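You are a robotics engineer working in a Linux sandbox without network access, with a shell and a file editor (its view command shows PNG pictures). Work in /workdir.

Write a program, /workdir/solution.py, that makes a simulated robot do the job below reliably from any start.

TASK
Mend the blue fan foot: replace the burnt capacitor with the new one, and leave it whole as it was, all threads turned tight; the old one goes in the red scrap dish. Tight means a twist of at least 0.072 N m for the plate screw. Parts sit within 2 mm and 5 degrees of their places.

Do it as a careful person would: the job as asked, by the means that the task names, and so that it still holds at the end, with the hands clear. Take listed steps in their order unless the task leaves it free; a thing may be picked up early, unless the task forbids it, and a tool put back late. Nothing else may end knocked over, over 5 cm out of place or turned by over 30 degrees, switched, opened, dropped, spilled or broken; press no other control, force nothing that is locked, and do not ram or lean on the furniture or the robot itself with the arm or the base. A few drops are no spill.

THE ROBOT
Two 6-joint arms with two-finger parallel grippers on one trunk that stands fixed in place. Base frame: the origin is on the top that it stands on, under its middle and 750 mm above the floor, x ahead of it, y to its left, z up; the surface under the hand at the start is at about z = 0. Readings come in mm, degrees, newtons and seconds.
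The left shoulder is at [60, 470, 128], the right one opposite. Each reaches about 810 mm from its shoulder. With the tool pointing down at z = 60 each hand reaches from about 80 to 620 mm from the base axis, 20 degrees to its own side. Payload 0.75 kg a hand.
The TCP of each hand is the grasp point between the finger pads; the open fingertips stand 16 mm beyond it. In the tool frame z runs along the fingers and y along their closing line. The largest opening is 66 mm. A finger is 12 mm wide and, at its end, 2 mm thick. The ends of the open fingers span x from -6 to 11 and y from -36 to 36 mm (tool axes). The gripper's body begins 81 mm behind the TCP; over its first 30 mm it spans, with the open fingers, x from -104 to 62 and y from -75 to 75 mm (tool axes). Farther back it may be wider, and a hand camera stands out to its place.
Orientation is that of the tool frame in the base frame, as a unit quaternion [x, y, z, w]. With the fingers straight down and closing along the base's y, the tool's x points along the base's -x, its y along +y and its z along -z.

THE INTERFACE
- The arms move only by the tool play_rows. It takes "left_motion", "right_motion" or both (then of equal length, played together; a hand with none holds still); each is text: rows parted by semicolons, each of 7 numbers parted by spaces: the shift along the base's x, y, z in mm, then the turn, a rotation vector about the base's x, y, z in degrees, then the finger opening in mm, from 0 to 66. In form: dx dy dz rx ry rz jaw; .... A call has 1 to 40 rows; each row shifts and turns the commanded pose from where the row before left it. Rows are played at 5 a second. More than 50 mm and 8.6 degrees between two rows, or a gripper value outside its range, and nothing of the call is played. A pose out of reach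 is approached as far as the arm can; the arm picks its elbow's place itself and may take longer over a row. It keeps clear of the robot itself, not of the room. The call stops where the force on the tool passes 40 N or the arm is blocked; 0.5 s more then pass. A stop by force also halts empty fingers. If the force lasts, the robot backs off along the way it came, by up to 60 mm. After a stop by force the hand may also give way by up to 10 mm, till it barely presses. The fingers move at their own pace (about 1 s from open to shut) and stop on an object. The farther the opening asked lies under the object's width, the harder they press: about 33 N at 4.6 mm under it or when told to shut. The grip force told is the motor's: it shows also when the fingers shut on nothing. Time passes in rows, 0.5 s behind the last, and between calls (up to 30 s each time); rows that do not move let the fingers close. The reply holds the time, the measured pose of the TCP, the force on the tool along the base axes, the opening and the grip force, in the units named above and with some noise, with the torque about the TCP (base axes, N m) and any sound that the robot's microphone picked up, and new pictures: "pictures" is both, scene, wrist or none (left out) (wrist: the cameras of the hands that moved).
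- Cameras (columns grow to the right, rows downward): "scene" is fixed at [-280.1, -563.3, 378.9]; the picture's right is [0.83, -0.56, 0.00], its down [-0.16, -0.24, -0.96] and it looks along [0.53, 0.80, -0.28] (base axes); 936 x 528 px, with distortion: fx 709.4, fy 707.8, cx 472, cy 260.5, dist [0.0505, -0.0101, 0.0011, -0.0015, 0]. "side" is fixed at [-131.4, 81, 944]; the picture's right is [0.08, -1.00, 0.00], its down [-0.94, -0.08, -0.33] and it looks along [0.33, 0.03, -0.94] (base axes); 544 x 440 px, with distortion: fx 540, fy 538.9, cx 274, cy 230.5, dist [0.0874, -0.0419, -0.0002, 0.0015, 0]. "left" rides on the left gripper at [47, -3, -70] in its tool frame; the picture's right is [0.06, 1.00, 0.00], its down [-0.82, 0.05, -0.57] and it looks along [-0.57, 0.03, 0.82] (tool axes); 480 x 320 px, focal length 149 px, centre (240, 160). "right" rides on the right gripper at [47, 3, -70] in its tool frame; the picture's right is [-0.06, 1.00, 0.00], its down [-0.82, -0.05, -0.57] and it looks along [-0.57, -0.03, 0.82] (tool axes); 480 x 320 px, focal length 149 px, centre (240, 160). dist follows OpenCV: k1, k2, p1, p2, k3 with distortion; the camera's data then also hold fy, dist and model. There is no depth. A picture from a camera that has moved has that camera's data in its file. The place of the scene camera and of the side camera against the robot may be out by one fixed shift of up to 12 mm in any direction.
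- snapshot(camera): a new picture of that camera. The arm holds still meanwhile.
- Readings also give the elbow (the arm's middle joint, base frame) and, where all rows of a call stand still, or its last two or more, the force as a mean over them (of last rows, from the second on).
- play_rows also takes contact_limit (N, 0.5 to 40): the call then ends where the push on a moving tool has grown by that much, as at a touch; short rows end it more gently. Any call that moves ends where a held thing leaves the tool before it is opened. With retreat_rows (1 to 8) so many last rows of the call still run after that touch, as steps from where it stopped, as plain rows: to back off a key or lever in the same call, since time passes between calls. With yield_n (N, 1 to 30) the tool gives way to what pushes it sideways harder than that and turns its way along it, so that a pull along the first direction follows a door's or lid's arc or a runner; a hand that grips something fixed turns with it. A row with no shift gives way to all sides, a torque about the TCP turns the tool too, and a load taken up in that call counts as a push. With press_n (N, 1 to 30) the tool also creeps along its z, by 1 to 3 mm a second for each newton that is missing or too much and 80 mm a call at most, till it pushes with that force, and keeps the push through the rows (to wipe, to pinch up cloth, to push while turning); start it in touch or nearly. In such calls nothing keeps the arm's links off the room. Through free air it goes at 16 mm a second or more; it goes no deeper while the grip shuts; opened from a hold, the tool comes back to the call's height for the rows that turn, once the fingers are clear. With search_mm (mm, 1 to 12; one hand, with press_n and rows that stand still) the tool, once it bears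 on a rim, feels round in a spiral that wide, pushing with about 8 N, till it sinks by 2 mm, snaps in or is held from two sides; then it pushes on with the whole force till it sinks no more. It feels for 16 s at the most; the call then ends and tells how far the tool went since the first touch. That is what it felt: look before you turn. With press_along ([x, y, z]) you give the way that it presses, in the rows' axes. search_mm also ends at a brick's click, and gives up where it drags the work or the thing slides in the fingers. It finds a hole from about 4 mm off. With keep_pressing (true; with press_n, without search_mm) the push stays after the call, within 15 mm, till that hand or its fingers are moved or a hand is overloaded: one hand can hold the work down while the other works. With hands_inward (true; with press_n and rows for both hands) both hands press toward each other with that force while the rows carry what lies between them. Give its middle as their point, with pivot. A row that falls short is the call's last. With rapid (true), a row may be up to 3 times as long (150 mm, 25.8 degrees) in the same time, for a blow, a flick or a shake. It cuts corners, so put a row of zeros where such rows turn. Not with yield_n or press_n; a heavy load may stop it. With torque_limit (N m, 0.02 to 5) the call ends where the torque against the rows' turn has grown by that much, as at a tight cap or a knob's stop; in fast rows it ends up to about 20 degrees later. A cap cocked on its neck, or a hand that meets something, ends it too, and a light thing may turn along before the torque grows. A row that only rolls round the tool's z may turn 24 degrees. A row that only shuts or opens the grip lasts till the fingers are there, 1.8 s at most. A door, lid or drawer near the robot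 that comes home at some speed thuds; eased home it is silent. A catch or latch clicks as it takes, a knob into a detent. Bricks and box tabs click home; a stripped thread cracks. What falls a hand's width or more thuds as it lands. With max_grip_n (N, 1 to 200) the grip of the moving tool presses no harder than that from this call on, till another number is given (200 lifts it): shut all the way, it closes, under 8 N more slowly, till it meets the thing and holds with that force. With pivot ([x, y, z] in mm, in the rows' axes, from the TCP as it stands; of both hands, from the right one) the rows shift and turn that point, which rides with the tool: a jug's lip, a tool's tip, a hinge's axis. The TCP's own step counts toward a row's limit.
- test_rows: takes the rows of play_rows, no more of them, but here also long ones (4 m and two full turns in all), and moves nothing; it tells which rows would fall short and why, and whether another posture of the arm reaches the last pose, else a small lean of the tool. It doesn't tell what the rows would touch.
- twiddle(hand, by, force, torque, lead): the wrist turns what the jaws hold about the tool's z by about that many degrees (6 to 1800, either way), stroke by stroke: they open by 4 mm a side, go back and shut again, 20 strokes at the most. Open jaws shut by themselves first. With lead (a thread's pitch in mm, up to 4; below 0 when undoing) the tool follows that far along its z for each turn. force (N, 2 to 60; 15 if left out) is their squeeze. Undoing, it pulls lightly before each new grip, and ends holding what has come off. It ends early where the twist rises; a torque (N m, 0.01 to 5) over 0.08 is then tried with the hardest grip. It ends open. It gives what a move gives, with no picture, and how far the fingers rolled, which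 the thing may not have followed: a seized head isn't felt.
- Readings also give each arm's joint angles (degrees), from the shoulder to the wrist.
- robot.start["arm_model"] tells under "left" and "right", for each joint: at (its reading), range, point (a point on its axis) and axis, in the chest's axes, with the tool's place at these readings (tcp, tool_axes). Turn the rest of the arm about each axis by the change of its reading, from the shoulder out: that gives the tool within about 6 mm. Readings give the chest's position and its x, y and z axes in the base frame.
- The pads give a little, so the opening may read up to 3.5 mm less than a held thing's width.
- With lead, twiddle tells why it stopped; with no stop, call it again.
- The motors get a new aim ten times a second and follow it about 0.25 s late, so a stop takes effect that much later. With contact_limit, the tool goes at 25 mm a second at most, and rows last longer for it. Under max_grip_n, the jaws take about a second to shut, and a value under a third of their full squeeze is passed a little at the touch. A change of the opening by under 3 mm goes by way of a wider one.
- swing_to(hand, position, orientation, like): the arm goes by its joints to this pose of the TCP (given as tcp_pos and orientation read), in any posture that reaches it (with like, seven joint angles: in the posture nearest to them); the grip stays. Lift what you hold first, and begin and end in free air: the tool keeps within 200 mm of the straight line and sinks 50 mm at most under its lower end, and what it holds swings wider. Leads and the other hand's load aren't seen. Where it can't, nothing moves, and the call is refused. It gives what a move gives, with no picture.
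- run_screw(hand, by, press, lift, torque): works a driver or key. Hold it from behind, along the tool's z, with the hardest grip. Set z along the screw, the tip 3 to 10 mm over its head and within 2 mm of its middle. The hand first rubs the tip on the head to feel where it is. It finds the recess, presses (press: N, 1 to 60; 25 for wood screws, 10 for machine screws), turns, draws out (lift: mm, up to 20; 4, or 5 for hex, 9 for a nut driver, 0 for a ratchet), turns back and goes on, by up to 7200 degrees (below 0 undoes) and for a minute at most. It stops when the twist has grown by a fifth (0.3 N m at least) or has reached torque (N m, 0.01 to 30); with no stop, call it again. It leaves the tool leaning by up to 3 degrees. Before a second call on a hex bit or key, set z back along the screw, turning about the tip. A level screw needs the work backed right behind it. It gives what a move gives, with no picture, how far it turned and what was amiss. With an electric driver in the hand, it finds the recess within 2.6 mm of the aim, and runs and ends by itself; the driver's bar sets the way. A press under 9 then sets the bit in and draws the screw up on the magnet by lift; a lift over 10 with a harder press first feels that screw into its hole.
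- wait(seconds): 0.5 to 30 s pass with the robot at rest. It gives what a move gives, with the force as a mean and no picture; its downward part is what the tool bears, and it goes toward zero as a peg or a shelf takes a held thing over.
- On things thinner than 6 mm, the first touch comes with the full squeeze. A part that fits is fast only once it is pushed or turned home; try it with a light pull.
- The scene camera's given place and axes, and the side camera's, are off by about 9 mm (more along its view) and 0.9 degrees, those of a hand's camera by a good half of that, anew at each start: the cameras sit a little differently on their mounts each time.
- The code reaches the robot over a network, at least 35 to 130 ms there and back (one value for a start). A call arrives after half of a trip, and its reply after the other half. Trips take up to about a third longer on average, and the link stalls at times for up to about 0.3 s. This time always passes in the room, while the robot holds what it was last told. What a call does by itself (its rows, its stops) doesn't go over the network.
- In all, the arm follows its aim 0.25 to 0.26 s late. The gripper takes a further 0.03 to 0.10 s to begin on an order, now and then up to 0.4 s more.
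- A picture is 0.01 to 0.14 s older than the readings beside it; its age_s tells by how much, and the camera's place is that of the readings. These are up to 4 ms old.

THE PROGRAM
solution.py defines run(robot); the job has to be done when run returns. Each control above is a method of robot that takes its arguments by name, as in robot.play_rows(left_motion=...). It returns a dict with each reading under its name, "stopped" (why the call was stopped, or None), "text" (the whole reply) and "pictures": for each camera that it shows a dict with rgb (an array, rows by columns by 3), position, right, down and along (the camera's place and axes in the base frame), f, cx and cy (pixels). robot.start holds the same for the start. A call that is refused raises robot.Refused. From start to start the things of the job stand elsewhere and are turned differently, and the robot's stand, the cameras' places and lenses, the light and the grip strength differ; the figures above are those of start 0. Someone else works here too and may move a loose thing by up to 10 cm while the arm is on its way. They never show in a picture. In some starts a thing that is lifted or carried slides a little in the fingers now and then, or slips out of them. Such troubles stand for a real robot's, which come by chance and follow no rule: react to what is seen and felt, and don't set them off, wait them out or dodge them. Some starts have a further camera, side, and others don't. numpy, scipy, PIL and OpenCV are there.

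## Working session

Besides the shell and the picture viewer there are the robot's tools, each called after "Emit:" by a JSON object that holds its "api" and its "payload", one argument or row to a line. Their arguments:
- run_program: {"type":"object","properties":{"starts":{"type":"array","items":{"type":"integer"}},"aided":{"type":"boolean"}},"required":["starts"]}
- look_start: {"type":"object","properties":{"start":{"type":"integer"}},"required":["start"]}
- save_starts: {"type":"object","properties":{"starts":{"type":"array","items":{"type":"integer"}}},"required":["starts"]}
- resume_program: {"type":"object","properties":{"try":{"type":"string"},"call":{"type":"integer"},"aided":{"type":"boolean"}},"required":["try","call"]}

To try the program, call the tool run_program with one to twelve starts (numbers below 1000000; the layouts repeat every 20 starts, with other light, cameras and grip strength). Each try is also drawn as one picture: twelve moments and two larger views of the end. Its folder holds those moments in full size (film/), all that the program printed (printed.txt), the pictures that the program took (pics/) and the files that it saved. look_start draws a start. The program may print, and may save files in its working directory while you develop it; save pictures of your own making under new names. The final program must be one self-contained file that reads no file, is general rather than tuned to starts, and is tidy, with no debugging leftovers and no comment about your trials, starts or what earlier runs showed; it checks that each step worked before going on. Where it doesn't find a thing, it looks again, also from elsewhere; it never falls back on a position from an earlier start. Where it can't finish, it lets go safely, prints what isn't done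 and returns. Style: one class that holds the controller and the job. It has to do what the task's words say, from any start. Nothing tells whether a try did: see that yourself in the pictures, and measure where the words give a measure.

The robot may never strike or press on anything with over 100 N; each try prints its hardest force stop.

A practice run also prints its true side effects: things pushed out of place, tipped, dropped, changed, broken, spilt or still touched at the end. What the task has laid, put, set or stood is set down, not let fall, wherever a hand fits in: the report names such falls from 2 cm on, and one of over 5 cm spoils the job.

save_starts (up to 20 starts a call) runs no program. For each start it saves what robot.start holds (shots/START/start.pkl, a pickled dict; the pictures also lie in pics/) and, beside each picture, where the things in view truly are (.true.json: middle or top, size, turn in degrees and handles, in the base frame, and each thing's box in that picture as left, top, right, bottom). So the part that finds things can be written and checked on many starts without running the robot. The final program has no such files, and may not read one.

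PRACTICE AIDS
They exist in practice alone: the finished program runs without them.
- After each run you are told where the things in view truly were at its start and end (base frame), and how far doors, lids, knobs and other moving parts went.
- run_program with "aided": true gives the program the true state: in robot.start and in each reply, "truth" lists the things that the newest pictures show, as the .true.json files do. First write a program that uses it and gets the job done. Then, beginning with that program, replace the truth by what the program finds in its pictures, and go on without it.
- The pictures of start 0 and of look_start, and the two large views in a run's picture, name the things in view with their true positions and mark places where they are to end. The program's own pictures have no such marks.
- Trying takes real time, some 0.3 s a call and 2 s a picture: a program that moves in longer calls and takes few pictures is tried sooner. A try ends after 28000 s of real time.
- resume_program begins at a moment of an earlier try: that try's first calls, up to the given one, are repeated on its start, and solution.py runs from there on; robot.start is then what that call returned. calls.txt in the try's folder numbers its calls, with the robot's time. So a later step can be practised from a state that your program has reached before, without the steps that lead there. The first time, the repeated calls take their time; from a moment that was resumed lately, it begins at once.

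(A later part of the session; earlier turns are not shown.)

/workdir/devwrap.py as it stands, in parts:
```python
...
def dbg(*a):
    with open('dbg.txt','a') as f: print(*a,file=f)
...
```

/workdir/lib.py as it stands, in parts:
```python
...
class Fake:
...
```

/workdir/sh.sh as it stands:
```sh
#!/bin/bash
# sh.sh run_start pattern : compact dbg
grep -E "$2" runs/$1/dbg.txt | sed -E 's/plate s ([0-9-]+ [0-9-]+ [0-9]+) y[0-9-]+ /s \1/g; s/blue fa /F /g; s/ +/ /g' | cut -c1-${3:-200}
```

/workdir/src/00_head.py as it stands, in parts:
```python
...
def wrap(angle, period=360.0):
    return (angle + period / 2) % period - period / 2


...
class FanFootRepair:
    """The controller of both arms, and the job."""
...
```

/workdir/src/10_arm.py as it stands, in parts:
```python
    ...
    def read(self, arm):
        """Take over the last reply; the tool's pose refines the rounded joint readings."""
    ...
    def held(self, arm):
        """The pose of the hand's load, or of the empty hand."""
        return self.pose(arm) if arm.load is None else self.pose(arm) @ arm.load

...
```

```bash
cd /workdir; cat tmp/strokes.py; cat tmp/fp.py; ./sh.sh 043_start372 "rim|DONE [2-6] |FAIL 6" 260
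```

```text
from lib import *
import sys
for run in sorted(glob.glob('runs/%s_*'%sys.argv[1])):
    L=pickle.load(open(f'{run}/log.pkl','rb')); out=[]; prev=None; last=None
    for r in L[1:]:
        if 't' not in r or 'state' not in r: continue
        S=[t for t in r.get('truth',[]) if t['name'].startswith('plate s')]
        k=r['call'][1]
        for h in('left','right'):
            if len(k.get(h+'_motion','').split(';'))>=36 and prev and 'torque_limit' not in k:
                p=np.array(r[h+'_tcp_pos'])[:2]
                f=lambda S:min(S,key=lambda t:np.linalg.norm(np.array(t['centre'][:2])-p))
                a,b=f(prev[0]),f(S)
                if last is None or np.linalg.norm(last-p)>30: out.append('\n   '+h[0])
                last=p; out.append('%d/%d'%((b['yaw']-a['yaw'])%360,b['centre'][2])+('' if abs(r[h+'_opening']-7.9)<1 else '(o%.1f)'%r[h+'_opening'])); dt=r['t']-prev[1]
        prev=S,r['t']
    print(run,'%.1f'%dt,*out)
from lib import *
import sys
run,n0,n1=sys.argv[1],int(sys.argv[2]),int(sys.argv[3]); hand=sys.argv[4] if len(sys.argv)>4 else 'left'
for r,j,a in trace(run,hand,n0,n1):
    S=[t for t in r.get('truth',[]) if t['name'].startswith('plate s')]
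    g=lambda n:[t for t in r.get('truth',[]) if t['name'].startswith(n)]
    print(r['n'],j.held(a)[:3,3].round(1),a.force.round(0),'|',' '.join('%d,%d,%d/%d/t%d'%(*t['centre'],t['yaw'],t['tilt']) for t in S),'|',*['%d,%d,%d t%d'%(*t['centre'],t['tilt']) for t in g('bottom')+g('blue fan')])
#96 DONE 2 spin_screw 197.4 bottom 185 -47 55 y-88 t0 | new cap 182 100 21 y89 t0 | s 128 6 47t0 | s 238 10 47t0 | s 133 -104 52t0 | s 242 -100 47t0 | F 185 -47 30 y-88 t0 | red scr 252 144 17 y-89 t0
#117 DONE 3 spin_screw 279.3 bottom 186 -47 55 y-89 t0 | new cap 182 100 21 y89 t0 | s 130 7 47t0 | s 240 9 47t0 | s 133 -103 52t0 | s 243 -101 52t0 | F 186 -47 30 y-89 t0 | red scr 252 144 17 y-89 t0
#139 DONE 4 spin_screw 371.5 bottom 185 -46 55 y-89 t0 | new cap 182 100 21 y89 t0 | s 129 7 52t0 | s 239 10 47t0 | s 131 -103 52t0 | s 241 -100 52t0 | F 185 -46 30 y-89 t0 | red scr 252 144 17 y-89 t0
#162 DONE 5 spin_screw 461.8 bottom 186 -45 55 y-89 t0 | new cap 182 100 21 y89 t0 | s 130 7 52t0 | s 240 11 52t0 | s 133 -102 52t0 | s 243 -100 52t0 | F 186 -46 30 y-89 t0 | red scr 252 144 17 y-89 t0
#184 rim 0.13599037 [-2.78 -0.60 59.11] [ 5.40 -6.70 -2.90] F 185 -46 32 y-88 t1
#266 FAIL 6 take_plate_off:1056 RuntimeError: a screw still held the plate
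#293 rim 0.26591665 [-3.57 -1.17 59.74] [ 4.40 -6.30 -2.20] F 185 -46 33 y-89 t2
#372 FAIL 6 take_plate_off:1056 RuntimeError: a screw still held the plate
#398 rim 0.2576768 [-3.94 -0.06 59.52] [ 3.00 -5.90 -3.20] F 185 -47 33 y-90 t2
#483 FAIL 6 take_plate_off:1056 RuntimeError: a screw still held the plate
#507 rim 0.51878816 [-16.62 -1.53 59.63] [ 0.70 -3.40 -1.50] F 185 -46 30 y-89 t0
#525 DONE 6 take_plate_off 1122.3 bottom 87 187 20 y-89 t0 | new cap 182 100 21 y89 t0 | s 31 240 12t0 | s 141 241 12t0 | s 33 130 12t0 | s 143 132 15t0 | burnt c 185 -46 32 y-89 t0 | red scr 252 144 17 y-89 t0 | F 185 -46 30 y-89 t0
```

```bash
cd /workdir; cat > tmp/und.py <<'E'
from lib import *
import sys,re
# per screw: cumulative turn after each twirl call, and z at each plate lift
for run in sorted(glob.glob('runs/%s_*'%sys.argv[1])):
    L=pickle.load(open(f'{run}/log.pkl','rb'))
    D=open(run+'/dbg.txt').read()
    rims=[int(x) for x in re.findall(r'#(\d+) rim',D)]; end=rims[-1] if rims else 0
    print('==',run)
    def srt(r):
        S=[t for t in r.get('truth',[]) if t['name'].startswith('plate s')]
        if len(S)<4: return None
        c=np.mean([t['centre'] for t in S],0)
        return sorted(S,key=lambda t:(t['centre'][1]>c[1],t['centre'][0]>c[0]))
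    prev=None; cum=np.zeros(4)
    for r in L[1:]:
        if r['n']>end: break
        S=srt(r)
        if S is None: continue
        if prev:
            k=r['call'][1]; rows=max(len(k.get(h+'_motion','').split(';')) for h in('left','right'))
            for i in range(4):
                d=S[i]['yaw']-prev[i]['yaw']
                near=k.get('rapid') and min(np.linalg.norm(np.array(r[h+'_tcp_pos'])[:2]-S[i]['centre'][:2]) for h in('left','right'))<40
                cum[i]+= (wrap(d-370)+370 if rows>=36 else wrap(d-150)+150) if near else wrap(d)
            if k.get('rapid'): pass
        prev=S
        if r['n']+1 in rims or r['n']+2 in rims:
            P=[t for t in r['truth'] if t['name'].startswith(('bottom','blue fan'))]
            if r['n']+1 in rims: print(' ',r['n'],cum.astype(int),' '.join('%d/t%d'%(t['centre'][2],t['tilt']) for t in S),'|',*['%d t%d'%(t['centre'][2],t['tilt']) for t in P])
    del L
E
./py tmp/und.py 043
```

```text
== runs/043_start372
  183 [2390 2394 2407 2407] 54/t1 55/t1 56/t1 57/t1 | 63 t1 32 t1
  292 [2537 2542 2552 2553] 57/t2 57/t2 57/t1 59/t6 | 65 t1 33 t2
  397 [2683 2692 2678 2697] 56/t1 56/t2 58/t1 59/t7 | 65 t1 33 t2
  506 [2765 2838 2835 2794] 55/t1 55/t1 56/t1 56/t1 | 63 t1 30 t0
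== runs/043_start373
  186 [2399 2400 2408 2430] 56/t1 57/t7 58/t1 59/t1 | 65 t1 32 t1
  296 [2550 2549 2562 2517] 56/t1 56/t1 58/t1 59/t2 | 65 t1 34 t2
  405 [2698 2683 2703 2665] 57/t1 57/t1 59/t1 58/t1 | 65 t1 30 t0
== runs/043_start374
  190 [2233 2401 2406 2265] 56/t1 54/t1 57/t1 57/t1 | 63 t1 32 t1
  300 [2382 2554 2550 2387] 58/t0 58/t0 59/t0 59/t0 | 66 t0 30 t0
== runs/043_start375
  199 [2347 2400 2247 2734] 54/t1 55/t1 56/t1 56/t1 | 63 t1 30 t0
== runs/043_start376
  201 [2378 2395 2412 2732] 55/t3 55/t1 57/t1 57/t4 | 64 t1 32 t1
  310 [2485 2543 2560 2854] 56/t1 56/t1 57/t1 57/t1 | 64 t1 30 t0
  417 [2634 2684 2708 3003] 54/t1 55/t1 58/t2 59/t2 | 63 t2 32 t1
  529 [2784 2797 2864 3151] 54/t1 54/t1 56/t1 55/t1 | 62 t1 30 t0
== runs/043_start377
  185 [2347 2370 2248 2435] 55/t1 58/t6 59/t3 61/t3 | 66 t3 32 t1
  294 [2501 2451 2411 2560] 56/t1 56/t1 57/t1 57/t1 | 64 t1 30 t0
  399 [2625 2585 2536 2670] 56/t1 56/t1 58/t1 58/t1 | 64 t1 30 t0
== runs/043_start378
  177 [2328 2378 2414 2422] 56/t1 55/t1 58/t1 57/t1 | 64 t1 30 t0
  282 [2463 2536 2581 2521] 56/t1 57/t3 58/t1 59/t2 | 65 t1 34 t2
  391 [2618 2692 2726 2671] 57/t2 58/t4 59/t1 60/t1 | 66 t1 33 t2
  512 [2766 2796 3188 2825] 54/t1 54/t1 57/t1 56/t1 | 63 t1 30 t0
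== runs/043_start379
  182 [2374 2410 2404 2410] 59/t1 59/t1 60/t1 60/t1 | 67 t1 30 t0
== runs/043_start380
  185 [2331 2398 2289 2426] 58/t3 58/t3 60/t1 60/t1 | 66 t1 34 t3
  291 [2429 2544 2441 2564] 57/t2 57/t1 58/t1 59/t1 | 65 t1 33 t2
  402 [2577 2688 2580 2707] 55/t1 56/t1 58/t1 58/t1 | 64 t1 35 t1
  504 [2723 2827 2563 2852] 55/t1 55/t1 57/t1 57/t1 | 64 t1 30 t0
== runs/043_start381
  186 [2294 2401 2246 2404] 54/t1 57/t3 59/t3 62/t3 | 66 t3 32 t1
  296 [2449 2547 2399 2552] 54/t1 53/t1 55/t1 55/t1 | 62 t1 30 t0
== runs/043_start382
  183 [2410 2341 2249 2245] 57/t4 56/t2 57/t0 58/t10 | 64 t0 33 t2
  288 [2552 2489 2397 2389] 54/t1 54/t1 56/t1 55/t1 | 62 t1 30 t0
== runs/043_start383
  182 [2349 2398 2254 2411] 57/t1 57/t1 58/t1 58/t1 | 65 t1 30 t0
```

```bash
cd /workdir; cat > tmp/lift.py <<'E'
from lib import *
import sys,re
for run in sorted(glob.glob('runs/%s*'%sys.argv[1])):
    L=pickle.load(open(f'{run}/log.pkl','rb')); j=FanFootRepair(Fake(L[0]))
    D=open(run+'/dbg.txt').read()
    rims=[int(x) for x in re.findall(r'#(\d+) rim',D)]
    print('==',run)
    for n in rims:
        for r in L[1:]:
            if n-8<=r['n']<n and 't' in r:
                S=[t for t in r.get('truth',[]) if t['name'].startswith('plate s')]
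                c=np.mean([t['centre'] for t in S],0)
                S=sorted(S,key=lambda t:(t['centre'][1]>c[1],t['centre'][0]>c[0]))
                a=pickle.loads(r['state'])['left']
                if a.load is None: continue
                P=[t for t in r['truth'] if t['name'].startswith(('bottom','blue fan'))]
                print(' ',r['n'],j.held(a)[:3,3].round(1),a.force.round(0).astype(int),' '.join('%d/t%d/%d'%(t['centre'][2],t['tilt'],t['yaw']) for t in S),'|',*['%d,%d,%d t%d'%(*t['centre'],t['tilt']) for t in P])
        print()
    del L
E
./py tmp/lift.py 043_start372; ./py tmp/lift.py 043_start380; cat tmp/rel.py | head -30; grep -m1 "plate screw" -A12 shots/0/pics/000_scene.true.json | tr -d '\n ' | cut -c1-300
```

```text
== runs/043_start372
  176 [-0.40 -0.00 50.40] [-2  3 -3] 52/t0/139 52/t0/143 52/t0/156 52/t0/156 | 186,-45,55 t0 186,-46,30 t0
  177 [-0.50  0.00 52.70] [ 0  3 -2] 52/t0/139 52/t0/143 52/t0/156 52/t0/156 | 186,-45,57 t0 186,-46,30 t0
  178 [-0.50  0.00 53.20] [ 0  1 -3] 52/t0/139 52/t0/143 52/t0/156 52/t0/156 | 186,-45,57 t0 186,-46,30 t0
  179 [-0.60  0.40 56.70] [-1  2 -4] 53/t0/139 53/t0/143 54/t1/156 54/t1/156 | 186,-45,61 t1 186,-46,31 t0
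  180 [-0.40  0.70 58.70] [ 0  2 -5] 55/t1/139 55/t1/143 56/t1/156 56/t1/156 | 186,-44,63 t1 186,-46,32 t1
  181 [-0.20  1.20 61.30] [-1  7 -4] 57/t2/139 57/t2/144 59/t1/156 59/t1/156 | 186,-44,65 t1 186,-46,33 t2
  182 [-0.20  0.90 61.90] [-1  7 -5] 57/t2/140 57/t2/144 59/t1/156 59/t1/156 | 186,-44,66 t1 186,-46,33 t2
  183 [-2.80 -0.60 59.10] [ 5 -7 -3] 54/t1/140 55/t1/144 56/t1/157 57/t1/157 | 183,-46,63 t1 185,-46,32 t1

  285 [-0.30 -0.00 49.40] [ 0 -3  3] 52/t0/-74 52/t0/-68 52/t0/-60 52/t0/-58 | 185,-46,55 t0 186,-47,30 t0
  286 [-0.30  0.70 51.00] [-1  2 -3] 52/t0/-74 52/t0/-68 52/t0/-60 52/t0/-58 | 185,-45,56 t0 185,-46,30 t0
  287 [-0.30  1.00 54.20] [-2  5 -3] 52/t0/-74 52/t0/-68 52/t0/-60 52/t0/-58 | 185,-45,59 t0 185,-46,30 t0
  288 [-0.20  0.90 55.20] [-2  6 -3] 52/t1/-74 52/t0/-68 53/t1/-60 53/t1/-58 | 185,-45,60 t1 185,-46,30 t0
  289 [-0.20  1.00 56.80] [-1  6 -4] 54/t1/-74 54/t1/-67 55/t1/-60 55/t1/-58 | 185,-45,62 t1 185,-46,31 t1
  290 [-0.30  0.80 59.70] [-1  6 -5] 57/t1/-74 56/t2/-67 58/t1/-60 58/t1/-58 | 185,-45,65 t1 185,-46,33 t2
  291 [-0.20  0.40 61.50] [-2  6 -5] 59/t1/-74 58/t2/-68 60/t1/-60 60/t1/-58 | 185,-45,67 t1 185,-46,34 t2
  292 [-3.60 -1.20 59.70] [ 4 -6 -2] 57/t2/-73 57/t2/-68 57/t1/-58 59/t6/-57 | 182,-47,65 t1 185,-46,33 t2

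  390 [-0.20  2.00 50.30] [-1  4 -3] 52/t0/72 52/t0/82 52/t0/68 52/t0/86 | 186,-45,56 t0 186,-46,30 t0
  391 [-0.60  1.80 52.30] [-1  4 -3] 52/t0/72 52/t0/82 52/t0/68 52/t0/86 | 186,-45,58 t0 186,-46,30 t0
  392 [-0.60  2.00 54.50] [-1  6 -4] 52/t1/72 52/t0/82 53/t1/68 53/t1/86 | 185,-45,60 t1 186,-46,30 t0
  393 [-1.00  1.40 56.70] [-2  5 -4] 54/t1/72 54/t1/82 56/t1/68 55/t1/86 | 185,-46,62 t1 186,-46,31 t1
  394 [-1.10  1.60 58.10] [-1  6 -4] 56/t1/72 55/t1/82 57/t1/68 57/t1/86 | 185,-46,64 t1 185,-46,32 t1
  395 [-0.90  1.70 60.10] [-1  6 -5] 57/t1/72 57/t2/82 59/t1/67 59/t1/86 | 185,-46,66 t1 185,-46,33 t2
  396 [-0.70  0.60 62.20] [-2  7 -5] 59/t1/72 59/t2/82 61/t1/67 61/t1/86 | 185,-47,68 t1 185,-47,34 t2
  397 [-3.90 -0.10 59.50] [ 3 -6 -3] 56/t1/73 56/t2/82 58/t1/68 59/t7/87 | 182,-47,65 t1 185,-47,33 t2

  499 [-0.30  0.80 51.30] [ 1 -2  2] 52/t0/155 52/t0/-130 52/t0/-135 52/t0/176 | 185,-46,55 t0 185,-46,30 t0
  500 [-0.50  1.30 51.10] [ 0  2 -3] 52/t0/155 52/t0/-130 52/t0/-135 52/t0/176 | 185,-45,55 t0 185,-46,30 t0
  501 [-0.40  1.60 54.70] [-2  4 -4] 52/t0/155 52/t0/-130 52/t0/-135 52/t0/176 | 185,-45,58 t0 185,-46,30 t0
  502 [-0.60  2.10 56.90] [-1  4 -3] 53/t0/155 53/t0/-132 53/t0/-135 53/t0/-176 | 185,-45,60 t0 185,-46,30 t0
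  503 [-0.50  1.90 58.50] [-1  5 -2] 54/t0/155 54/t0/-132 55/t0/-135 55/t0/-176 | 185,-45,62 t0 185,-46,30 t0
  504 [-0.30  0.50 62.70] [-1  5 -2] 58/t0/155 58/t0/-132 59/t0/-135 59/t0/-176 | 185,-47,66 t0 185,-46,30 t0
  505 [-0.50  0.10 64.20] [-2  6 -2] 60/t0/155 60/t0/-132 60/t0/-135 60/t0/-176 | 185,-47,68 t0 185,-46,30 t0
  506 [-16.60  -1.50  59.60] [ 1 -3 -2] 55/t1/155 55/t1/-132 56/t1/-135 56/t1/-176 | 169,-49,63 t1 185,-46,30 t0

== runs/043_start380
  178 [ 0.10  0.60 49.00] [ 0  2 -2] 52/t0/81 52/t0/148 52/t0/37 52/t0/176 | 186,-44,55 t0 186,-45,30 t0
  179 [-0.20  1.00 50.90] [ 1  3 -4] 52/t0/81 52/t0/148 52/t0/38 52/t0/176 | 186,-43,57 t0 186,-44,30 t0
  180 [-0.60  1.10 53.50] [-1  4 -3] 52/t0/81 52/t0/148 53/t0/38 52/t0/176 | 186,-43,59 t0 186,-44,30 t0
  181 [-0.60  1.40 56.00] [-2  5 -4] 54/t1/81 54/t1/148 55/t1/38 55/t1/176 | 186,-43,62 t1 186,-44,31 t1
  182 [-0.50  1.40 57.20] [-2  7 -4] 55/t1/81 55/t1/148 57/t1/38 56/t1/176 | 186,-43,63 t1 186,-44,32 t1
  183 [-0.50  1.20 59.10] [-2  6 -4] 57/t2/81 56/t2/148 58/t1/38 58/t1/176 | 186,-43,65 t1 187,-44,33 t2
  184 [-0.10  0.20 61.10] [-2  7 -4] 59/t3/81 58/t3/148 60/t1/38 60/t1/176 | 186,-44,67 t1 187,-45,34 t3
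  185 [-2.50  0.50 60.40] [ 2 -2 -3] 58/t3/81 58/t3/148 60/t1/39 60/t1/176 | 184,-44,66 t1 185,-45,34 t3

  285 [-0.80  2.10 49.60] [ 1  3 -1] 52/t0/179 52/t0/-67 52/t0/-170 52/t0/-47 | 185,-44,55 t0 186,-45,30 t0
  286 [-0.90  1.70 52.70] [ 1  2 -1] 52/t0/179 52/t0/-67 52/t0/-170 52/t0/-47 | 185,-45,58 t0 186,-44,30 t0
  287 [-1.30  2.20 54.10] [-1  4 -2] 52/t0/179 52/t0/-67 52/t0/-170 52/t0/-47 | 184,-44,59 t0 186,-44,30 t0
  288 [-1.40  2.70 55.40] [-1  3 -4] 53/t0/179 53/t0/-67 53/t0/-170 53/t0/-47 | 184,-44,60 t0 185,-44,31 t0
  289 [-0.80  2.80 58.50] [-1  5 -5] 56/t1/179 55/t1/-67 57/t1/-170 56/t1/-47 | 185,-44,63 t1 186,-44,32 t1
  290 [-0.60  2.40 61.90] [-1  6 -4] 59/t2/179 58/t1/-67 60/t1/-170 60/t1/-47 | 185,-44,67 t1 186,-45,34 t2
  291 [-2.40  2.60 60.20] [ 4 -2 -3] 57/t2/179 57/t1/-66 58/t1/-169 59/t1/-46 | 183,-44,65 t1 185,-45,33 t2

  395 [ 0.50  1.00 51.90] [-1  5 -3] 52/t0/-34 52/t0/78 52/t0/-31 52/t0/96 | 186,-44,56 t0 186,-45,30 t0
  396 [ 0.60  0.90 54.90] [-1  6 -3] 52/t0/-34 52/t0/78 52/t1/-31 52/t0/96 | 186,-44,59 t1 186,-45,30 t0
  397 [ 0.30  1.00 56.30] [-1  5 -3] 52/t0/-34 53/t0/78 53/t1/-31 53/t0/96 | 186,-44,60 t1 185,-45,31 t0
  398 [ 0.10  1.00 56.80] [-1  6 -5] 52/t1/-34 52/t1/78 54/t1/-31 54/t1/96 | 185,-44,61 t1 185,-45,31 t1
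  399 [ 1.30  1.30 58.40] [-2  6 -6] 54/t1/-34 54/t1/78 56/t1/-31 55/t1/96 | 187,-44,62 t1 186,-45,33 t1
  400 [ 1.40 -0.00 61.00] [-1  7 -6] 57/t1/-34 56/t1/78 59/t1/-31 58/t1/96 | 187,-45,65 t1 186,-46,35 t1
  401 [ 1.70 -0.60 63.10] [-1  7 -5] 59/t1/-34 58/t1/78 61/t1/-31 60/t1/96 | 187,-46,67 t1 186,-46,38 t1
  402 [-1.50 -0.40 60.30] [ 5 -5 -3] 55/t1/-33 56/t1/78 58/t1/-30 58/t1/97 | 184,-46,64 t1 185,-45,35 t1

  499 [-0.40  0.20 51.20] [ 1 -1  1] 52/t0/114 52/t0/-143 52/t0/-47 52/t0/-118 | 185,-45,55 t0 185,-45,30 t0
  500 [-0.90  1.60 52.10] [ 0  4 -3] 52/t0/114 52/t0/-143 52/t0/-47 52/t0/-118 | 185,-44,56 t0 185,-45,30 t0
  501 [-0.50  0.50 56.10] [-1  6 -2] 52/t0/114 52/t0/-143 52/t0/-47 52/t0/-118 | 185,-45,60 t0 185,-45,30 t0
  502 [-0.40 -0.10 60.20] [-1  4 -2] 56/t0/114 56/t0/-143 56/t0/-47 56/t0/-118 | 185,-46,64 t0 185,-45,30 t0
  503 [-0.30  0.10 62.70] [-2  5 -2] 58/t0/114 58/t0/-143 59/t0/-47 59/t0/-118 | 185,-46,66 t0 185,-45,30 t0
  504 [-16.70  -1.40  60.20] [ 0 -5 -2] 55/t1/113 55/t1/-143 57/t1/-47 57/t1/-118 | 169,-47,64 t1 185,-45,30 t0

from lib import *
import sys
rows=[]; J={'left':[],'right':[]}
for run in sorted(glob.glob('runs/03[789]_*')+glob.glob('runs/040_*')):
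    L=pickle.load(open(f'{run}/log.pkl','rb')); prev=None; cum=np.zeros(4)
    for r in L[1:]:
        if 't' not in r or 'state' not in r: continue
        if pickle.loads(r['state']).get('stage',0)>5: break
        S=[t for t in r.get('truth',[]) if t['name'].startswith('plate s')]
        if len(S)<4: continue
        y=np.array([t['yaw'] for t in S]); k=r['call'][1]
        if prev is not None:
            d=wrap(y-prev)
            for h in('left','right'):
                if len(k.get(h+'_motion','').split(';'))>=20 and k.get('rapid'):
                    i=np.argmin([np.linalg.norm(np.array(t['centre'][:2])-r[h+'_tcp_pos'][:2]) for t in S])
                    d[i]=(d[i]-60)%360+60
                    rows.append((run[5:],i,h[0],cum[i]+d[i],d[i],S[i]['centre'][2],S[i]['tilt'])); J[h].append((i,r[h+'_joint angles'][-1]))
            cum+=d
        prev=y
    del L
pickle.dump(rows,open('tmp/rel.pkl','wb'))
A=np.array([r[3:] for r in rows])
for lo in range(1700,2800,50):
    B=A[(A[:,0]>=lo)&(A[:,0]<lo+50)]
    if len(B): print(lo,len(B),'tilt>0: %d'%(B[:,3]>0).sum(),'z',dict(zip(*[a.tolist() for a in np.unique(B[:,2],return_counts=True)])))
for h in J:
    a=np.array(J[h])
    for i in set(a[:,0]): print(h,i,np.percentile(a[a[:,0]==i,1],[2,50,98]))
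{"time_s":0.0,"things":[{"name":"bottomplate","centre":[185.0,30.0,55.0],"size":[149.0,149.0,13.0],"yaw":-90.0,"tilt":0,"foot_top_z":[48.0,61.0],"box":[450,310,613,374]},{"name":"newcapacitor","centre":[141.0,-163.0,21.0],"size":[37.0,15.0,25.0],"yaw":171.0,"tilt":0,"foot_top_z":[8.0,33.0],"box":[59
```

```bash
cd /workdir; cat > tmp/lift2.py <<'E'
from lib import *
import sys,re
for run in sorted(glob.glob('runs/03[89]*')+glob.glob('runs/04[03]*')):
    D=open(run+'/dbg.txt').read()
    rims=[int(x) for x in re.findall(r'#(\d+) rim',D)]
    if not rims: continue
    L={r.get('n'):r for r in pickle.load(open(f'{run}/log.pkl','rb'))}
    for k,n in enumerate(rims):
        out=[]; fz=[]
        for m in range(n-7,n):
            r=L[m]
            if 't' not in r: continue
            fz.append([t for t in r['truth'] if t['name'].startswith('blue fan')][0]['centre'][2]-30)
        if max(fz)<1: continue
        for m in (n-2,n-1):
            r=L[m]
            S=[t for t in r.get('truth',[]) if t['name'].startswith('plate s')]
            c=np.mean([t['centre'] for t in S],0)
            S=sorted(S,key=lambda t:(t['centre'][1]>c[1],t['centre'][0]>c[0]))
            P=[t for t in r['truth'] if t['name'].startswith(('bottom','blue fan'))]
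            out.append(' '.join('%d/t%d'%(t['centre'][2]-52,t['tilt']) for t in S)+' P t%d F t%d'%(P[0]['tilt'],P[1]['tilt']))
        print(run[5:],k,np.int32(fz),' || '.join(out))
    del L
E
./py tmp/lift2.py; cat e_x.py | tail -45
```

```text
038_start325 0 [0 0 0 1 4 4 4] 7/t1 6/t1 8/t1 7/t3 P t1 F t3 || 6/t1 7/t3 7/t1 7/t3 P t1 F t3
038_start330 0 [0 1 1 0 0 0 0] 8/t1 7/t1 9/t1 8/t1 P t1 F t0 || 5/t2 4/t1 7/t2 5/t1 P t1 F t0
038_start339 0 [0 0 0 1 2 4 3] 9/t1 7/t1 9/t1 7/t2 P t1 F t3 || 6/t0 5/t1 6/t0 5/t2 P t0 F t2
040_start363 0 [1 1 3 3 3 3 2] 6/t2 5/t1 7/t1 7/t1 P t1 F t2 || 3/t1 5/t5 5/t1 6/t1 P t1 F t1
040_start363 1 [0 1 3 5 6 8 6] 6/t1 6/t1 9/t1 8/t1 P t1 F t1 || 4/t1 5/t2 6/t2 8/t2 P t1 F t2
040_start363 2 [0 0 1 2 4 4 4] 6/t1 6/t3 7/t1 7/t3 P t1 F t3 || 5/t1 6/t3 6/t1 7/t3 P t1 F t3
040_start363 3 [0 0 0 2 3 3 1] 13/t74 5/t2 14/t59 7/t1 P t1 F t2 || 10/t74 2/t1 11/t59 5/t4 P t1 F t1
040_start363 4 [1 2 4 4 4 4 4] 13/t75 6/t3 13/t60 7/t3 P t1 F t3 || 12/t75 6/t3 12/t60 7/t3 P t1 F t3
040_start364 0 [0 0 0 2 3 5 3] 8/t1 8/t1 9/t1 9/t3 P t1 F t3 || 4/t1 4/t1 5/t1 6/t2 P t1 F t2
040_start364 1 [0 1 1 5 5 8 5] 7/t1 7/t1 9/t1 8/t1 P t1 F t1 || 3/t1 4/t1 5/t1 6/t1 P t1 F t1
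040_start364 2 [0 0 1 3 5 9 3] 8/t1 7/t1 9/t1 9/t1 P t1 F t1 || 1/t1 2/t1 3/t1 5/t1 P t1 F t1
040_start364 3 [0 0 1 2 5 8 4] 7/t1 6/t1 9/t1 8/t1 P t1 F t1 || 2/t1 3/t1 4/t1 5/t1 P t1 F t1
040_start364 4 [0 2 4 7 7 7 3] 6/t1 6/t1 7/t1 7/t1 P t1 F t1 || 2/t1 2/t1 3/t1 4/t1 P t1 F t1
040_start365 0 [0 5 7 7 7 5 4] 4/t1 5/t1 5/t1 6/t1 P t1 F t1 || 2/t1 4/t1 3/t1 5/t1 P t1 F t1
040_start365 1 [0 0 0 1 2 4 4] 6/t3 6/t3 8/t1 8/t1 P t1 F t3 || 5/t2 6/t2 6/t1 8/t1 P t1 F t2
040_start365 2 [0 0 1 2 3 4 3] 6/t3 7/t3 7/t1 8/t1 P t1 F t3 || 4/t2 6/t2 5/t1 7/t1 P t1 F t2
040_start365 3 [0 0 0 1 2 4 5] 6/t1 6/t3 8/t1 8/t3 P t1 F t3 || 5/t1 6/t3 6/t1 8/t3 P t1 F t3
040_start365 4 [0 0 2 4 4 4 3] 13/t75 6/t3 13/t60 7/t3 P t1 F t3 || 9/t75 4/t2 9/t59 5/t2 P t1 F t2
040_start368 0 [0 0 0 1 3 3 2] 6/t1 5/t2 8/t1 7/t1 P t1 F t2 || 4/t7 4/t1 5/t1 5/t5 P t1 F t1
040_start368 1 [0 0 0 2 3 5 2] 6/t3 6/t1 8/t3 7/t1 P t1 F t3 || 2/t1 3/t1 4/t1 5/t1 P t1 F t1
040_start368 2 [0 0 2 5 6 8 5] 7/t1 7/t1 9/t1 9/t1 P t1 F t1 || 3/t1 4/t2 5/t2 8/t2 P t1 F t2
040_start368 3 [0 0 1 3 6 7 6] 6/t1 6/t1 8/t1 8/t1 P t1 F t1 || 4/t1 5/t3 6/t3 10/t3 P t1 F t3
040_start368 4 [0 0 1 2 4 4 3] 6/t0 7/t0 7/t3 7/t0 P t0 F t3 || 5/t1 7/t1 5/t2 8/t3 P t1 F t2
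040_start370 0 [0 0 0 0 1 3 1] 5/t2 6/t1 6/t1 7/t1 P t1 F t2 || 2/t1 5/t15 4/t2 6/t2 P t2 F t1
040_start370 1 [0 0 2 4 4 4 4] 9/t2 9/t2 7/t3 7/t3 P t2 F t3 || 8/t2 9/t2 5/t2 6/t2 P t2 F t2
040_start370 2 [0 0 1 3 6 7 6] 7/t0 7/t1 7/t1 8/t1 P t0 F t1 || 5/t1 7/t3 5/t3 9/t3 P t1 F t3
040_start370 3 [0 0 2 3 5 7 7] 8/t1 6/t1 8/t1 8/t1 P t1 F t1 || 5/t1 6/t1 7/t1 8/t1 P t1 F t1
040_start371 0 [0 0 0 2 2 3 3] 6/t2 6/t1 8/t1 9/t1 P t1 F t2 || 5/t2 7/t2 8/t2 10/t2 P t2 F t2
040_start371 1 [0 0 1 3 6 7 5] 6/t1 6/t1 7/t1 7/t1 P t1 F t1 || 4/t1 5/t3 5/t3 10/t3 P t1 F t3
040_start371 2 [0 0 0 2 4 7 6] 6/t1 6/t1 8/t1 8/t1 P t1 F t1 || 4/t1 5/t1 6/t1 7/t1 P t1 F t1
040_start371 3 [0 0 1 2 4 7 4] 6/t0 6/t0 7/t0 7/t0 P t0 F t0 || 3/t1 4/t1 4/t1 5/t1 P t1 F t1
040_start371 4 [0 0 1 3 6 7 7] 6/t1 6/t1 8/t1 8/t1 P t1 F t1 || 5/t1 6/t2 7/t2 9/t2 P t1 F t2
043_start372 0 [0 0 1 2 3 3 2] 5/t2 5/t2 7/t1 7/t1 P t1 F t2 || 2/t1 3/t1 4/t1 5/t1 P t1 F t1
043_start372 1 [0 0 0 1 3 4 3] 7/t1 6/t2 8/t1 8/t1 P t1 F t2 || 5/t2 5/t2 5/t1 7/t6 P t1 F t2
043_start372 2 [0 0 1 2 3 4 3] 7/t1 7/t2 9/t1 9/t1 P t1 F t2 || 4/t1 4/t2 6/t1 7/t7 P t1 F t2
043_start373 0 [0 0 1 2 3 4 2] 7/t2 6/t1 8/t1 8/t1 P t1 F t2 || 4/t1 5/t7 6/t1 7/t1 P t1 F t1
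043_start373 1 [0 0 1 2 4 4 4] 7/t1 6/t1 8/t1 8/t3 P t1 F t3 || 4/t1 4/t1 6/t1 7/t2 P t1 F t2
043_start374 0 [0 0 0 1 2 3 2] 6/t2 5/t2 9/t2 8/t2 P t2 F t2 || 4/t1 2/t1 5/t1 5/t1 P t1 F t1
043_start375 0 [0 0 0 1 2 0 0] 6/t1 7/t1 8/t1 8/t1 P t1 F t0 || 2/t1 3/t1 4/t1 4/t1 P t1 F t0
043_start376 0 [0 0 0 1 2 4 2] 7/t1 6/t2 9/t1 8/t1 P t1 F t2 || 3/t3 3/t1 5/t1 5/t4 P t1 F t1
043_start376 2 [0 0 1 2 3 3 2] 5/t2 5/t2 8/t2 8/t2 P t2 F t2 || 2/t1 3/t1 6/t2 7/t2 P t2 F t1
043_start377 0 [0 0 1 2 2 3 2] 4/t2 5/t2 8/t2 9/t2 P t2 F t2 || 3/t1 6/t6 7/t3 9/t3 P t3 F t1
043_start378 1 [0 0 1 2 4 5 4] 7/t1 6/t1 8/t1 8/t3 P t1 F t3 || 4/t1 5/t3 6/t1 7/t2 P t1 F t2
043_start378 2 [0 1 2 3 3 4 3] 6/t2 6/t1 8/t1 8/t1 P t1 F t2 || 5/t2 6/t4 7/t1 8/t1 P t1 F t2
043_start380 0 [0 0 1 2 3 4 4] 7/t3 6/t3 8/t1 8/t1 P t1 F t3 || 6/t3 6/t3 8/t1 8/t1 P t1 F t3
043_start380 1 [0 0 0 1 2 4 3] 7/t2 6/t1 8/t1 8/t1 P t1 F t2 || 5/t2 5/t1 6/t1 7/t1 P t1 F t2
043_start380 2 [0 1 1 3 5 8 5] 7/t1 6/t1 9/t1 8/t1 P t1 F t1 || 3/t1 4/t1 6/t1 6/t1 P t1 F t1
043_start381 0 [0 0 0 0 1 4 2] 7/t2 8/t2 10/t2 12/t2 P t2 F t2 || 2/t1 5/t3 7/t3 10/t3 P t3 F t1
043_start382 0 [0 0 1 1 2 3 3] 6/t1 6/t2 8/t1 7/t1 P t1 F t2 || 5/t4 4/t2 5/t0 6/t10 P t0 F t2
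RESUME=[('040_start371',91)]
def main(d):
    arm=d.right; screw=SCREWS[3]
    def scr(): return [t for t in d.robot.truth if t['name']=='plate screw' and np.hypot(t['centre'][0]-132,t['centre'][1]+100)<30][0]
    last=[scr()['yaw']]
    def st(tag):
        t=scr()
        dbg('#%d %-10s z %.1f Fz %.1f Mz %.2f o %.1f j6 %.0f g %.0f| screw %d yaw %d dyaw %d t%d'%(d.robot.n,tag,d.pose(arm)[2,3]-TIP-51,arm.force[2],arm.moment[2],arm.opening,arm.joints[5],d.reply['right_gripper_force'],t['centre'][2],t['yaw'],wrap(t['yaw']-last[0]),t['tilt']),d.sounds); d.sounds=''; last[0]=t['yaw']
    st('start'); d.twirl(arm,*UNDO[-1]); st('unseat')
    d.set_jaw(arm,22); d.move(arm,raised(d.pose(arm),30),learn=False); d.swing(arm,arm.joints); st('up')
    d.pinch_screw(arm,screw,20-95,1.1)
    for r in RUN_IN[:5]: d.twirl(arm,*r); st('in')
    P=frame((PAD_X-0.8,0,0))
    for lim in (0.05,0.05,0.05,0.075,0.09,0.11,0.14):
        d.set_jaw(arm,22 if arm.opening>2 else 0); d.move(arm,raised(d.pose(arm),30),learn=False); d.swing(arm,arm.joints)
        d.pinch_screw(arm,screw,20+95,-0.4)
        free=d.play(arm,[(s,0) for s in d.roll_steps(arm,P,range(6,181,6))],torque_limit=lim); st('lim %.3f %s'%(lim,free))
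    d.set_jaw(arm,22 if arm.opening>2 else 0); d.move(arm,raised(d.pose(arm),30),learn=False); d.swing(arm,arm.joints)
    d.take_driver(arm)
    head=upright(screw+[0,0,PLATE_Z+HEAD_HEIGHT],20)
    d.travel(arm,raised(head,22)@np.linalg.inv(arm.load)); d.unsettle(.6,.3); d.look(arm); d.carry(arm,raised(head,14)); d.steer(arm,raised(head,3)[:3,3]); d.touch_down(arm,raised(head,-8)[:3,3],3); d.press(arm,8)
    def roll(a):
        n=int(abs(a)/6.1)+1; d.play(arm,[(s,0) for s in d.roll_steps(arm,arm.load,np.arange(1,n+1)*a/n)])
    for k in range(8): roll(-20); st('back')
    for k in range(70):
        roll(5 if k>6 else 10); M=[arm.moment[2]]
        for _ in range(4): d.play(arm,[(STILL,0)]); M.append(arm.moment[2])
        dbg('ramp',scr()['yaw'],'%.3f'%np.mean(M))
        if np.mean(M)>0.22: break
```

```bash
cd /workdir; ls runs/039_start34* -d | head -3; ls runs/040_start363; for r in 037 038 039 040; do d=$(ls -d runs/${r}_* | head -1); ls $d/*.py 2>/dev/null; done; grep -n "^UNDO\|^RUN_IN" src_03*/00_head.py; diff src_038/40_screws.py src_039b/40_screws.py
```

```text
runs/039_start340
runs/039_start341
runs/039_start343
calls.txt
dbg.txt
film
film.png
log.pkl
moves.txt
pics
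printed.txt
solution.py
runs/037_start265/solution.py
runs/038_start322/solution.py
runs/039_start340/solution.py
runs/040_start360/solution.py
src_038/00_head.py:23:UNDO = [(-STROKE, rise) for rise in (-0.4, 0.2, 0.6, 0.6, 0.6, 0.4)] + [(-100.0, 0.0)]
src_038/00_head.py:24:RUN_IN = [(STROKE, rise) for rise in (1.1, 1.1, 1.1, 0.8, 0.2, -0.4)]
src_039b/00_head.py:23:UNDO = [(-STROKE, rise) for rise in (-0.4, 0.2, 0.6, 0.6, 0.6, 0.4, 0.0)]
src_039b/00_head.py:24:RUN_IN = [(STROKE, rise) for rise in (1.1, 1.1, 1.1, 0.8, 0.2, -0.4)]
15c15
<             grip = upright(screw + aside + [0, 0, PLATE_Z + TIP + rise], yaw) @ frame((-PAD_X, 0, 0))
---
>             grip = upright(screw + aside + [0, 0, arm.level + TIP + rise], yaw) @ frame((-PAD_X, 0, 0))
16a17,19
>                 short = self.pose(arm)[2, 3] - grip[2, 3]
>                 arm.level += short if short > 0.7 else 0
>                 dbg('#%d' % self.robot.n, 'pinch', arm.name, '%.1f %.1f' % (short, arm.level), arm.force)
23c26
<         clear = self.pose(arm)[2, 3] - TIP - PLATE_Z
---
>         clear = self.pose(arm)[2, 3] - TIP - arm.level
42a46
>             arm.level -= 0.4
```

```bash
cd /workdir; ./py tmp/strokes.py 039 2>&1 | grep -A4 "^runs" | grep -v "^--" | tr -d '\n' | sed 's/runs/\nruns/g; s/\/[45][0-9]//g' | cut -c1-220; echo; ./py tmp/strokes.py 040 2>&1 | grep -A4 "^runs" | grep -v "^--" | tr -d '\n' | sed 's/runs/\nruns/g; s/\/[45][0-9]//g'| cut -c1-220
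```

```text
runs/039_start340 9.5    r 15 16 13 15 13 16 18    r 11 16 16 15 17 14 24    l 13 18 19 16 17 12 19    l 22 23 18 21 16 15 18 
runs/039_start341 9.8    r 8 14 15 5 12 14 2    r 9 13 17 14 16 16 15    l 16 16 17 15 15 16 25    l 338 355 17 14 18 16 43 
runs/039_start343 9.8    r 13 17 15 15 13 12 12    r 8 5 0 15 14 16 11    l 12 12 16 16 17 17 14    l 14 16 17 28 17 14 11 
runs/039_start344 9.4    r 9 14 14 9 13 13 8    r 8 2 13 18 13 15 5    l 16 17 17 16 21 14 13    l 15 18 16 15 18 15 12 
runs/039_start345 9.8    r 10 13 14 14 13 11 359    r 14 17 15 2 12 10 23    l 11 14 16 14 8 27 21    l 18 13 7 18 13 17 18 
runs/039_start352 9.8    r 8 5 0 12 14 13 17    r 12 13 16 11 13 17 11    l 12 14 13 18 17 18 17    l 14 13 15 17 20 19 10 
runs/039_start354 9.4    r 13 14 15 11 14 11 16    r 15 16 15 15 16 17 11    l 17 9 18 16 26 21 37    l 16 10 4 2 334 12 27 
runs/039_start355 10.2    r 11 15 16 15 16 18 359    r 13 16 15 14 16 18 17    l 10 19 13 17 15 18 13    l 22 19 18 18 19 16 25 
runs/039_start356 10.2
runs/039_start357 10.2    r 7 2 0 11 16 13 5    r 11 15 17 14 15 14 14    l 16 14 18 12 15 17 14    l 19 15 14 15 21 16 41 
runs/039_start358 9.7    r 8 11 15 16 14 15 10    r 12 14 13 13 15 5 357    l 12 16 17 15 16 13 14    l 16 16 16 16 16 16 28 
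runs/039_start359 9.8    r 13 14 15 8 15 9 15    r 8 17 13 14 12 15 9    l 12 15 16 17 17 15 22    l 16 15 17 18 19 15 17 


runs/040_start360 9.4    r 11 10 17 10 16 16 9    r 15 15 17 13 15 18 335    l 13 16 18 16 16 15 9    l 12 19 24 14 21 16 12 
runs/040_start361 8.8    r 8 341 357 1 12 15 22    r 339 349 340 11 11 7 15    l 19 17 18 18 17 18 42    l 24 17 16 16 16 17 23 
runs/040_start362 9.7    r 15 15 14 6 15 14 9    r 14 16 16 12 15 16 17    l 14 17 18 14 17 14 32    l 13 15 11 15 23 11 5 
runs/040_start363 8.6    r 207(o0.0) 10 3 2 10 9 169 1    r 16 14 16 13 16 15 24    l 12 16 14 17 15 17 15    l 17 17 16 13 16 16 13 
runs/040_start364 8.3    r 13 16 15 11 16 14 17    r 8 14 16 15 16 15 11    l 15 16 16 10 12 17 18    l 16 10 19 17 6 15 155 
runs/040_start365 8.6    r 216 108(o0.0) 345 326 139(o0.0) 13 8 6 116    r 339 326 301 332 338 351 125    l 17 15 10 16 9 21 162    l 12 17 18 15 18 14 18 
runs/040_start366 9.3    r 10 13 16 16 14 15 16    r 17 17 15 14 16 13 8    l 16 15 16 15 12 19 9    l 17 17 17 13 17 16 16 
runs/040_start367 9.8    r 14 15 16 16 17 15 4    r 14 15 15 16 16 17 14    l 16 17 16 16 16 17 13    l 15 16 17 18 16 16 22 
runs/040_start368 8.3    r 13 14 16 16 18 16 7    r 8 1 354 7 11 4 117    l 14 14 11 17 14 15 17    l 14 13 16 11 28 13 25 
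runs/040_start369 9.5    r 14 16 16 12 13 16 6    r 13 15 16 15 14 12 17    l 13 17 30 23 23 16 24    l 19 350 16 29 23 23 37 
runs/040_start370 8.2    r 216(o0.0) 6 2 7 14 7 159 0    r 7 3 6 13 10 10 1    l 16 17 15 16 16 14 8    l 21 21 16 16 15 14 21 
runs/040_start371 8.3    r 7 357 4 0 2 1 320    r 15 16 16 15 17 14 19    l 16 22 21 18 17 20 35    l 12 16 15 19 7 18 2 
```

```bash
cd /workdir; diff runs/039_start340/solution.py runs/040_start360/solution.py | cut -c1-170 | head -90; for s in 360 361 362 363 364 365 366 367 368 369 370 371; do echo $s $(grep pinch runs/040_start$s/dbg.txt | head -5 | awk '{print $3,$4,$5}'); done
```

```text
41a42
> NARROWING = (10, 6, 4, 2.5, 1.5)  # How many pixels away edges are sought, round by round.
317a319,320
>             # The height of the seated plate's top, as this hand's fingertips feel it.
>             level=PLATE_Z,
498c501,502
<                 room.append(np.hypot(np.hypot(*(body - self.holder)[:, :2].T), np.maximum(body[:, 2] - 198, 0)) - radius)
---
>                 aside = np.hypot(*(body - self.holder)[:, :2].T)
>                 room.append(np.hypot(aside, np.maximum(body[:, 2] - 198, 0)) - radius)
555a560
> 
738c743
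<         """Learn how the camera sits on the hand, and where the foot is; the search begins at a spot in the base frame."""
---
>         """Learn how the camera sits on the hand, and where the foot is; spot is a first guess in the base frame."""
803c808,810
<         if self.steer(arm, grip[:3, 3]):
---
>         if not self.steer(arm, grip[:3, 3]):
>             self.press(arm, min(4 - arm.force[2], 0))
>         if self.pose(arm)[2, 3] < grip[2, 3] + 2.6:
825c832
<         if agreed > 0.5:
---
>         if agreed > 0.56:
839a847
> 
854c862
<             grip = upright(screw + aside + [0, 0, PLATE_Z + TIP + rise], yaw) @ frame((-PAD_X, 0, 0))
---
>             grip = upright(screw + aside + [0, 0, arm.level + TIP + rise], yaw) @ frame((-PAD_X, 0, 0))
855a864,866
>                 short = self.pose(arm)[2, 3] - grip[2, 3]
>                 arm.level += short if short > 0.7 else 0
>                 dbg('#%d' % self.robot.n, 'pinch', arm.name, '%.1f %.1f' % (short, arm.level), arm.force)
862c873
<         clear = self.pose(arm)[2, 3] - TIP - PLATE_Z
---
>         clear = self.pose(arm)[2, 3] - TIP - arm.level
881a893
>             arm.level -= 0.4
930,931c942
<             fits = [fit_body(views, lying_plate(spot), PLATE[:2], (8, 8, 5, 4, 4, 4), (10, 6, 4, 2.5, 1.5))
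<                     for spot in spots]
---
>             fits = [fit_body(views, lying_plate(spot), PLATE[:2], (8, 8, 5, 4, 4, 4), NARROWING) for spot in spots]
944c955
<             pose, agreed = fit_body([self.picture(arm)], self.plate, PLATE[:2], (5, 5, 3, 2, 2, 3), (10, 6, 4, 2.5, 1.5))
---
>             pose, agreed = fit_body([self.picture(arm)], self.plate, PLATE[:2], (5, 5, 3, 2, 2, 3), NARROWING)
1012d1022
< 
1016c1026
<         """The best place within reach for the new capacitor, darker and cooler than the ground round it; and its score."""
---
>         """The likeliest pose within reach of the new capacitor, darker and cooler than the ground; and its score."""
1113c1123
<         """Take a picture and fit the new capacitor's top close to a pose; None if it isn't there."""
---
>         """Take a picture and fit the new capacitor close to a pose; None if it isn't there."""
1160,1178c1170,1189
<         self.sounds = ""
<         for aside in PECKS:
<             self.travel(arm, raised(goal, 55) @ np.linalg.inv(arm.load))
<             self.unsettle()
<             self.inspect(arm)
<             self.see_load(arm, BLOCK, 0.15)
<             self.travel(arm, raised(goal, 50) @ np.linalg.inv(arm.load))
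<             self.look(arm)
<             self.carry(arm, raised(goal, 25), 15)
<             self.steer(arm, goal[:3, 3] + aside + [0, 0, 13])
<             dbg('above', self.held(arm)[:3, 3], self.true('new cap', 'blue fan'))
<             push = self.touch_down(arm, goal[:3, 3] + aside - [0, 0, 5], 5)
<             while self.held(arm)[2, 3] < goal[2, 3] + 5 and push < (12 if "snap" in self.sounds else 25):
<                 self.press(arm, 7)
<                 push += 7
<             dbg('peck', push, self.held(arm)[:3, 3], self.true('new cap', 'blue fan'))
<             if "snap" in self.sounds:
<                 self.release(arm, push, arm.opening + 12)
<                 return
---
>         self.travel(arm, raised(goal, 55) @ np.linalg.inv(arm.load))
>         self.unsettle()
>         self.inspect(arm)
>         self.see_load(arm, BLOCK, 0.15)
>         self.travel(arm, raised(goal, 50) @ np.linalg.inv(arm.load))
>         self.look(arm)
>         self.carry(arm, raised(goal, 25), 15)
>         self.steer(arm, raised(goal, 13)[:3, 3])
360 right -0.3 51.0 right 0.1 51.0 left -0.5 51.0 left 0.1 51.0 left -0.3 51.0
361 right 0.4 51.0 right -0.7 51.0 left -0.5 51.0 left -0.4 51.0
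362 right -0.3 51.0 right 0.0 51.0 left -0.6 51.0 left -0.3 51.0 left 0.4 51.0
363 right -0.4 51.0 right 0.0 50.6 right -0.2 50.6 left -0.4 51.0 left -0.2 51.0
364 right 1.2 52.2 right -0.7 52.2 left 0.7 51.0 left 0.6 51.0 right -0.7 52.2
365 right 0.6 51.0 right 0.5 50.6 right 0.5 50.2 right 1.8 52.0 left 0.4 51.0
366 right -1.5 51.0 right -0.6 51.0 left 0.1 51.0 left -0.7 51.0 left 0.1 51.0
367 right -0.4 51.0 right -0.8 51.0 left -0.3 51.0 left -0.8 51.0 left -1.3 51.0
368 right -0.7 51.0 right 0.1 51.0 left -0.1 51.0 left -0.9 51.0 right -0.1 51.0
369 right -0.3 51.0 right -0.6 51.0 left -0.1 51.0 left -0.6 51.0 left -1.2 51.0
370 right -0.0 51.0 right 0.4 50.6 right -0.2 50.6 left -0.7 51.0 left 0.2 51.0
371 right 0.2 51.0 right 0.3 51.0 left 0.0 51.0 left -0.7 51.0 right -0.5 51.0
```

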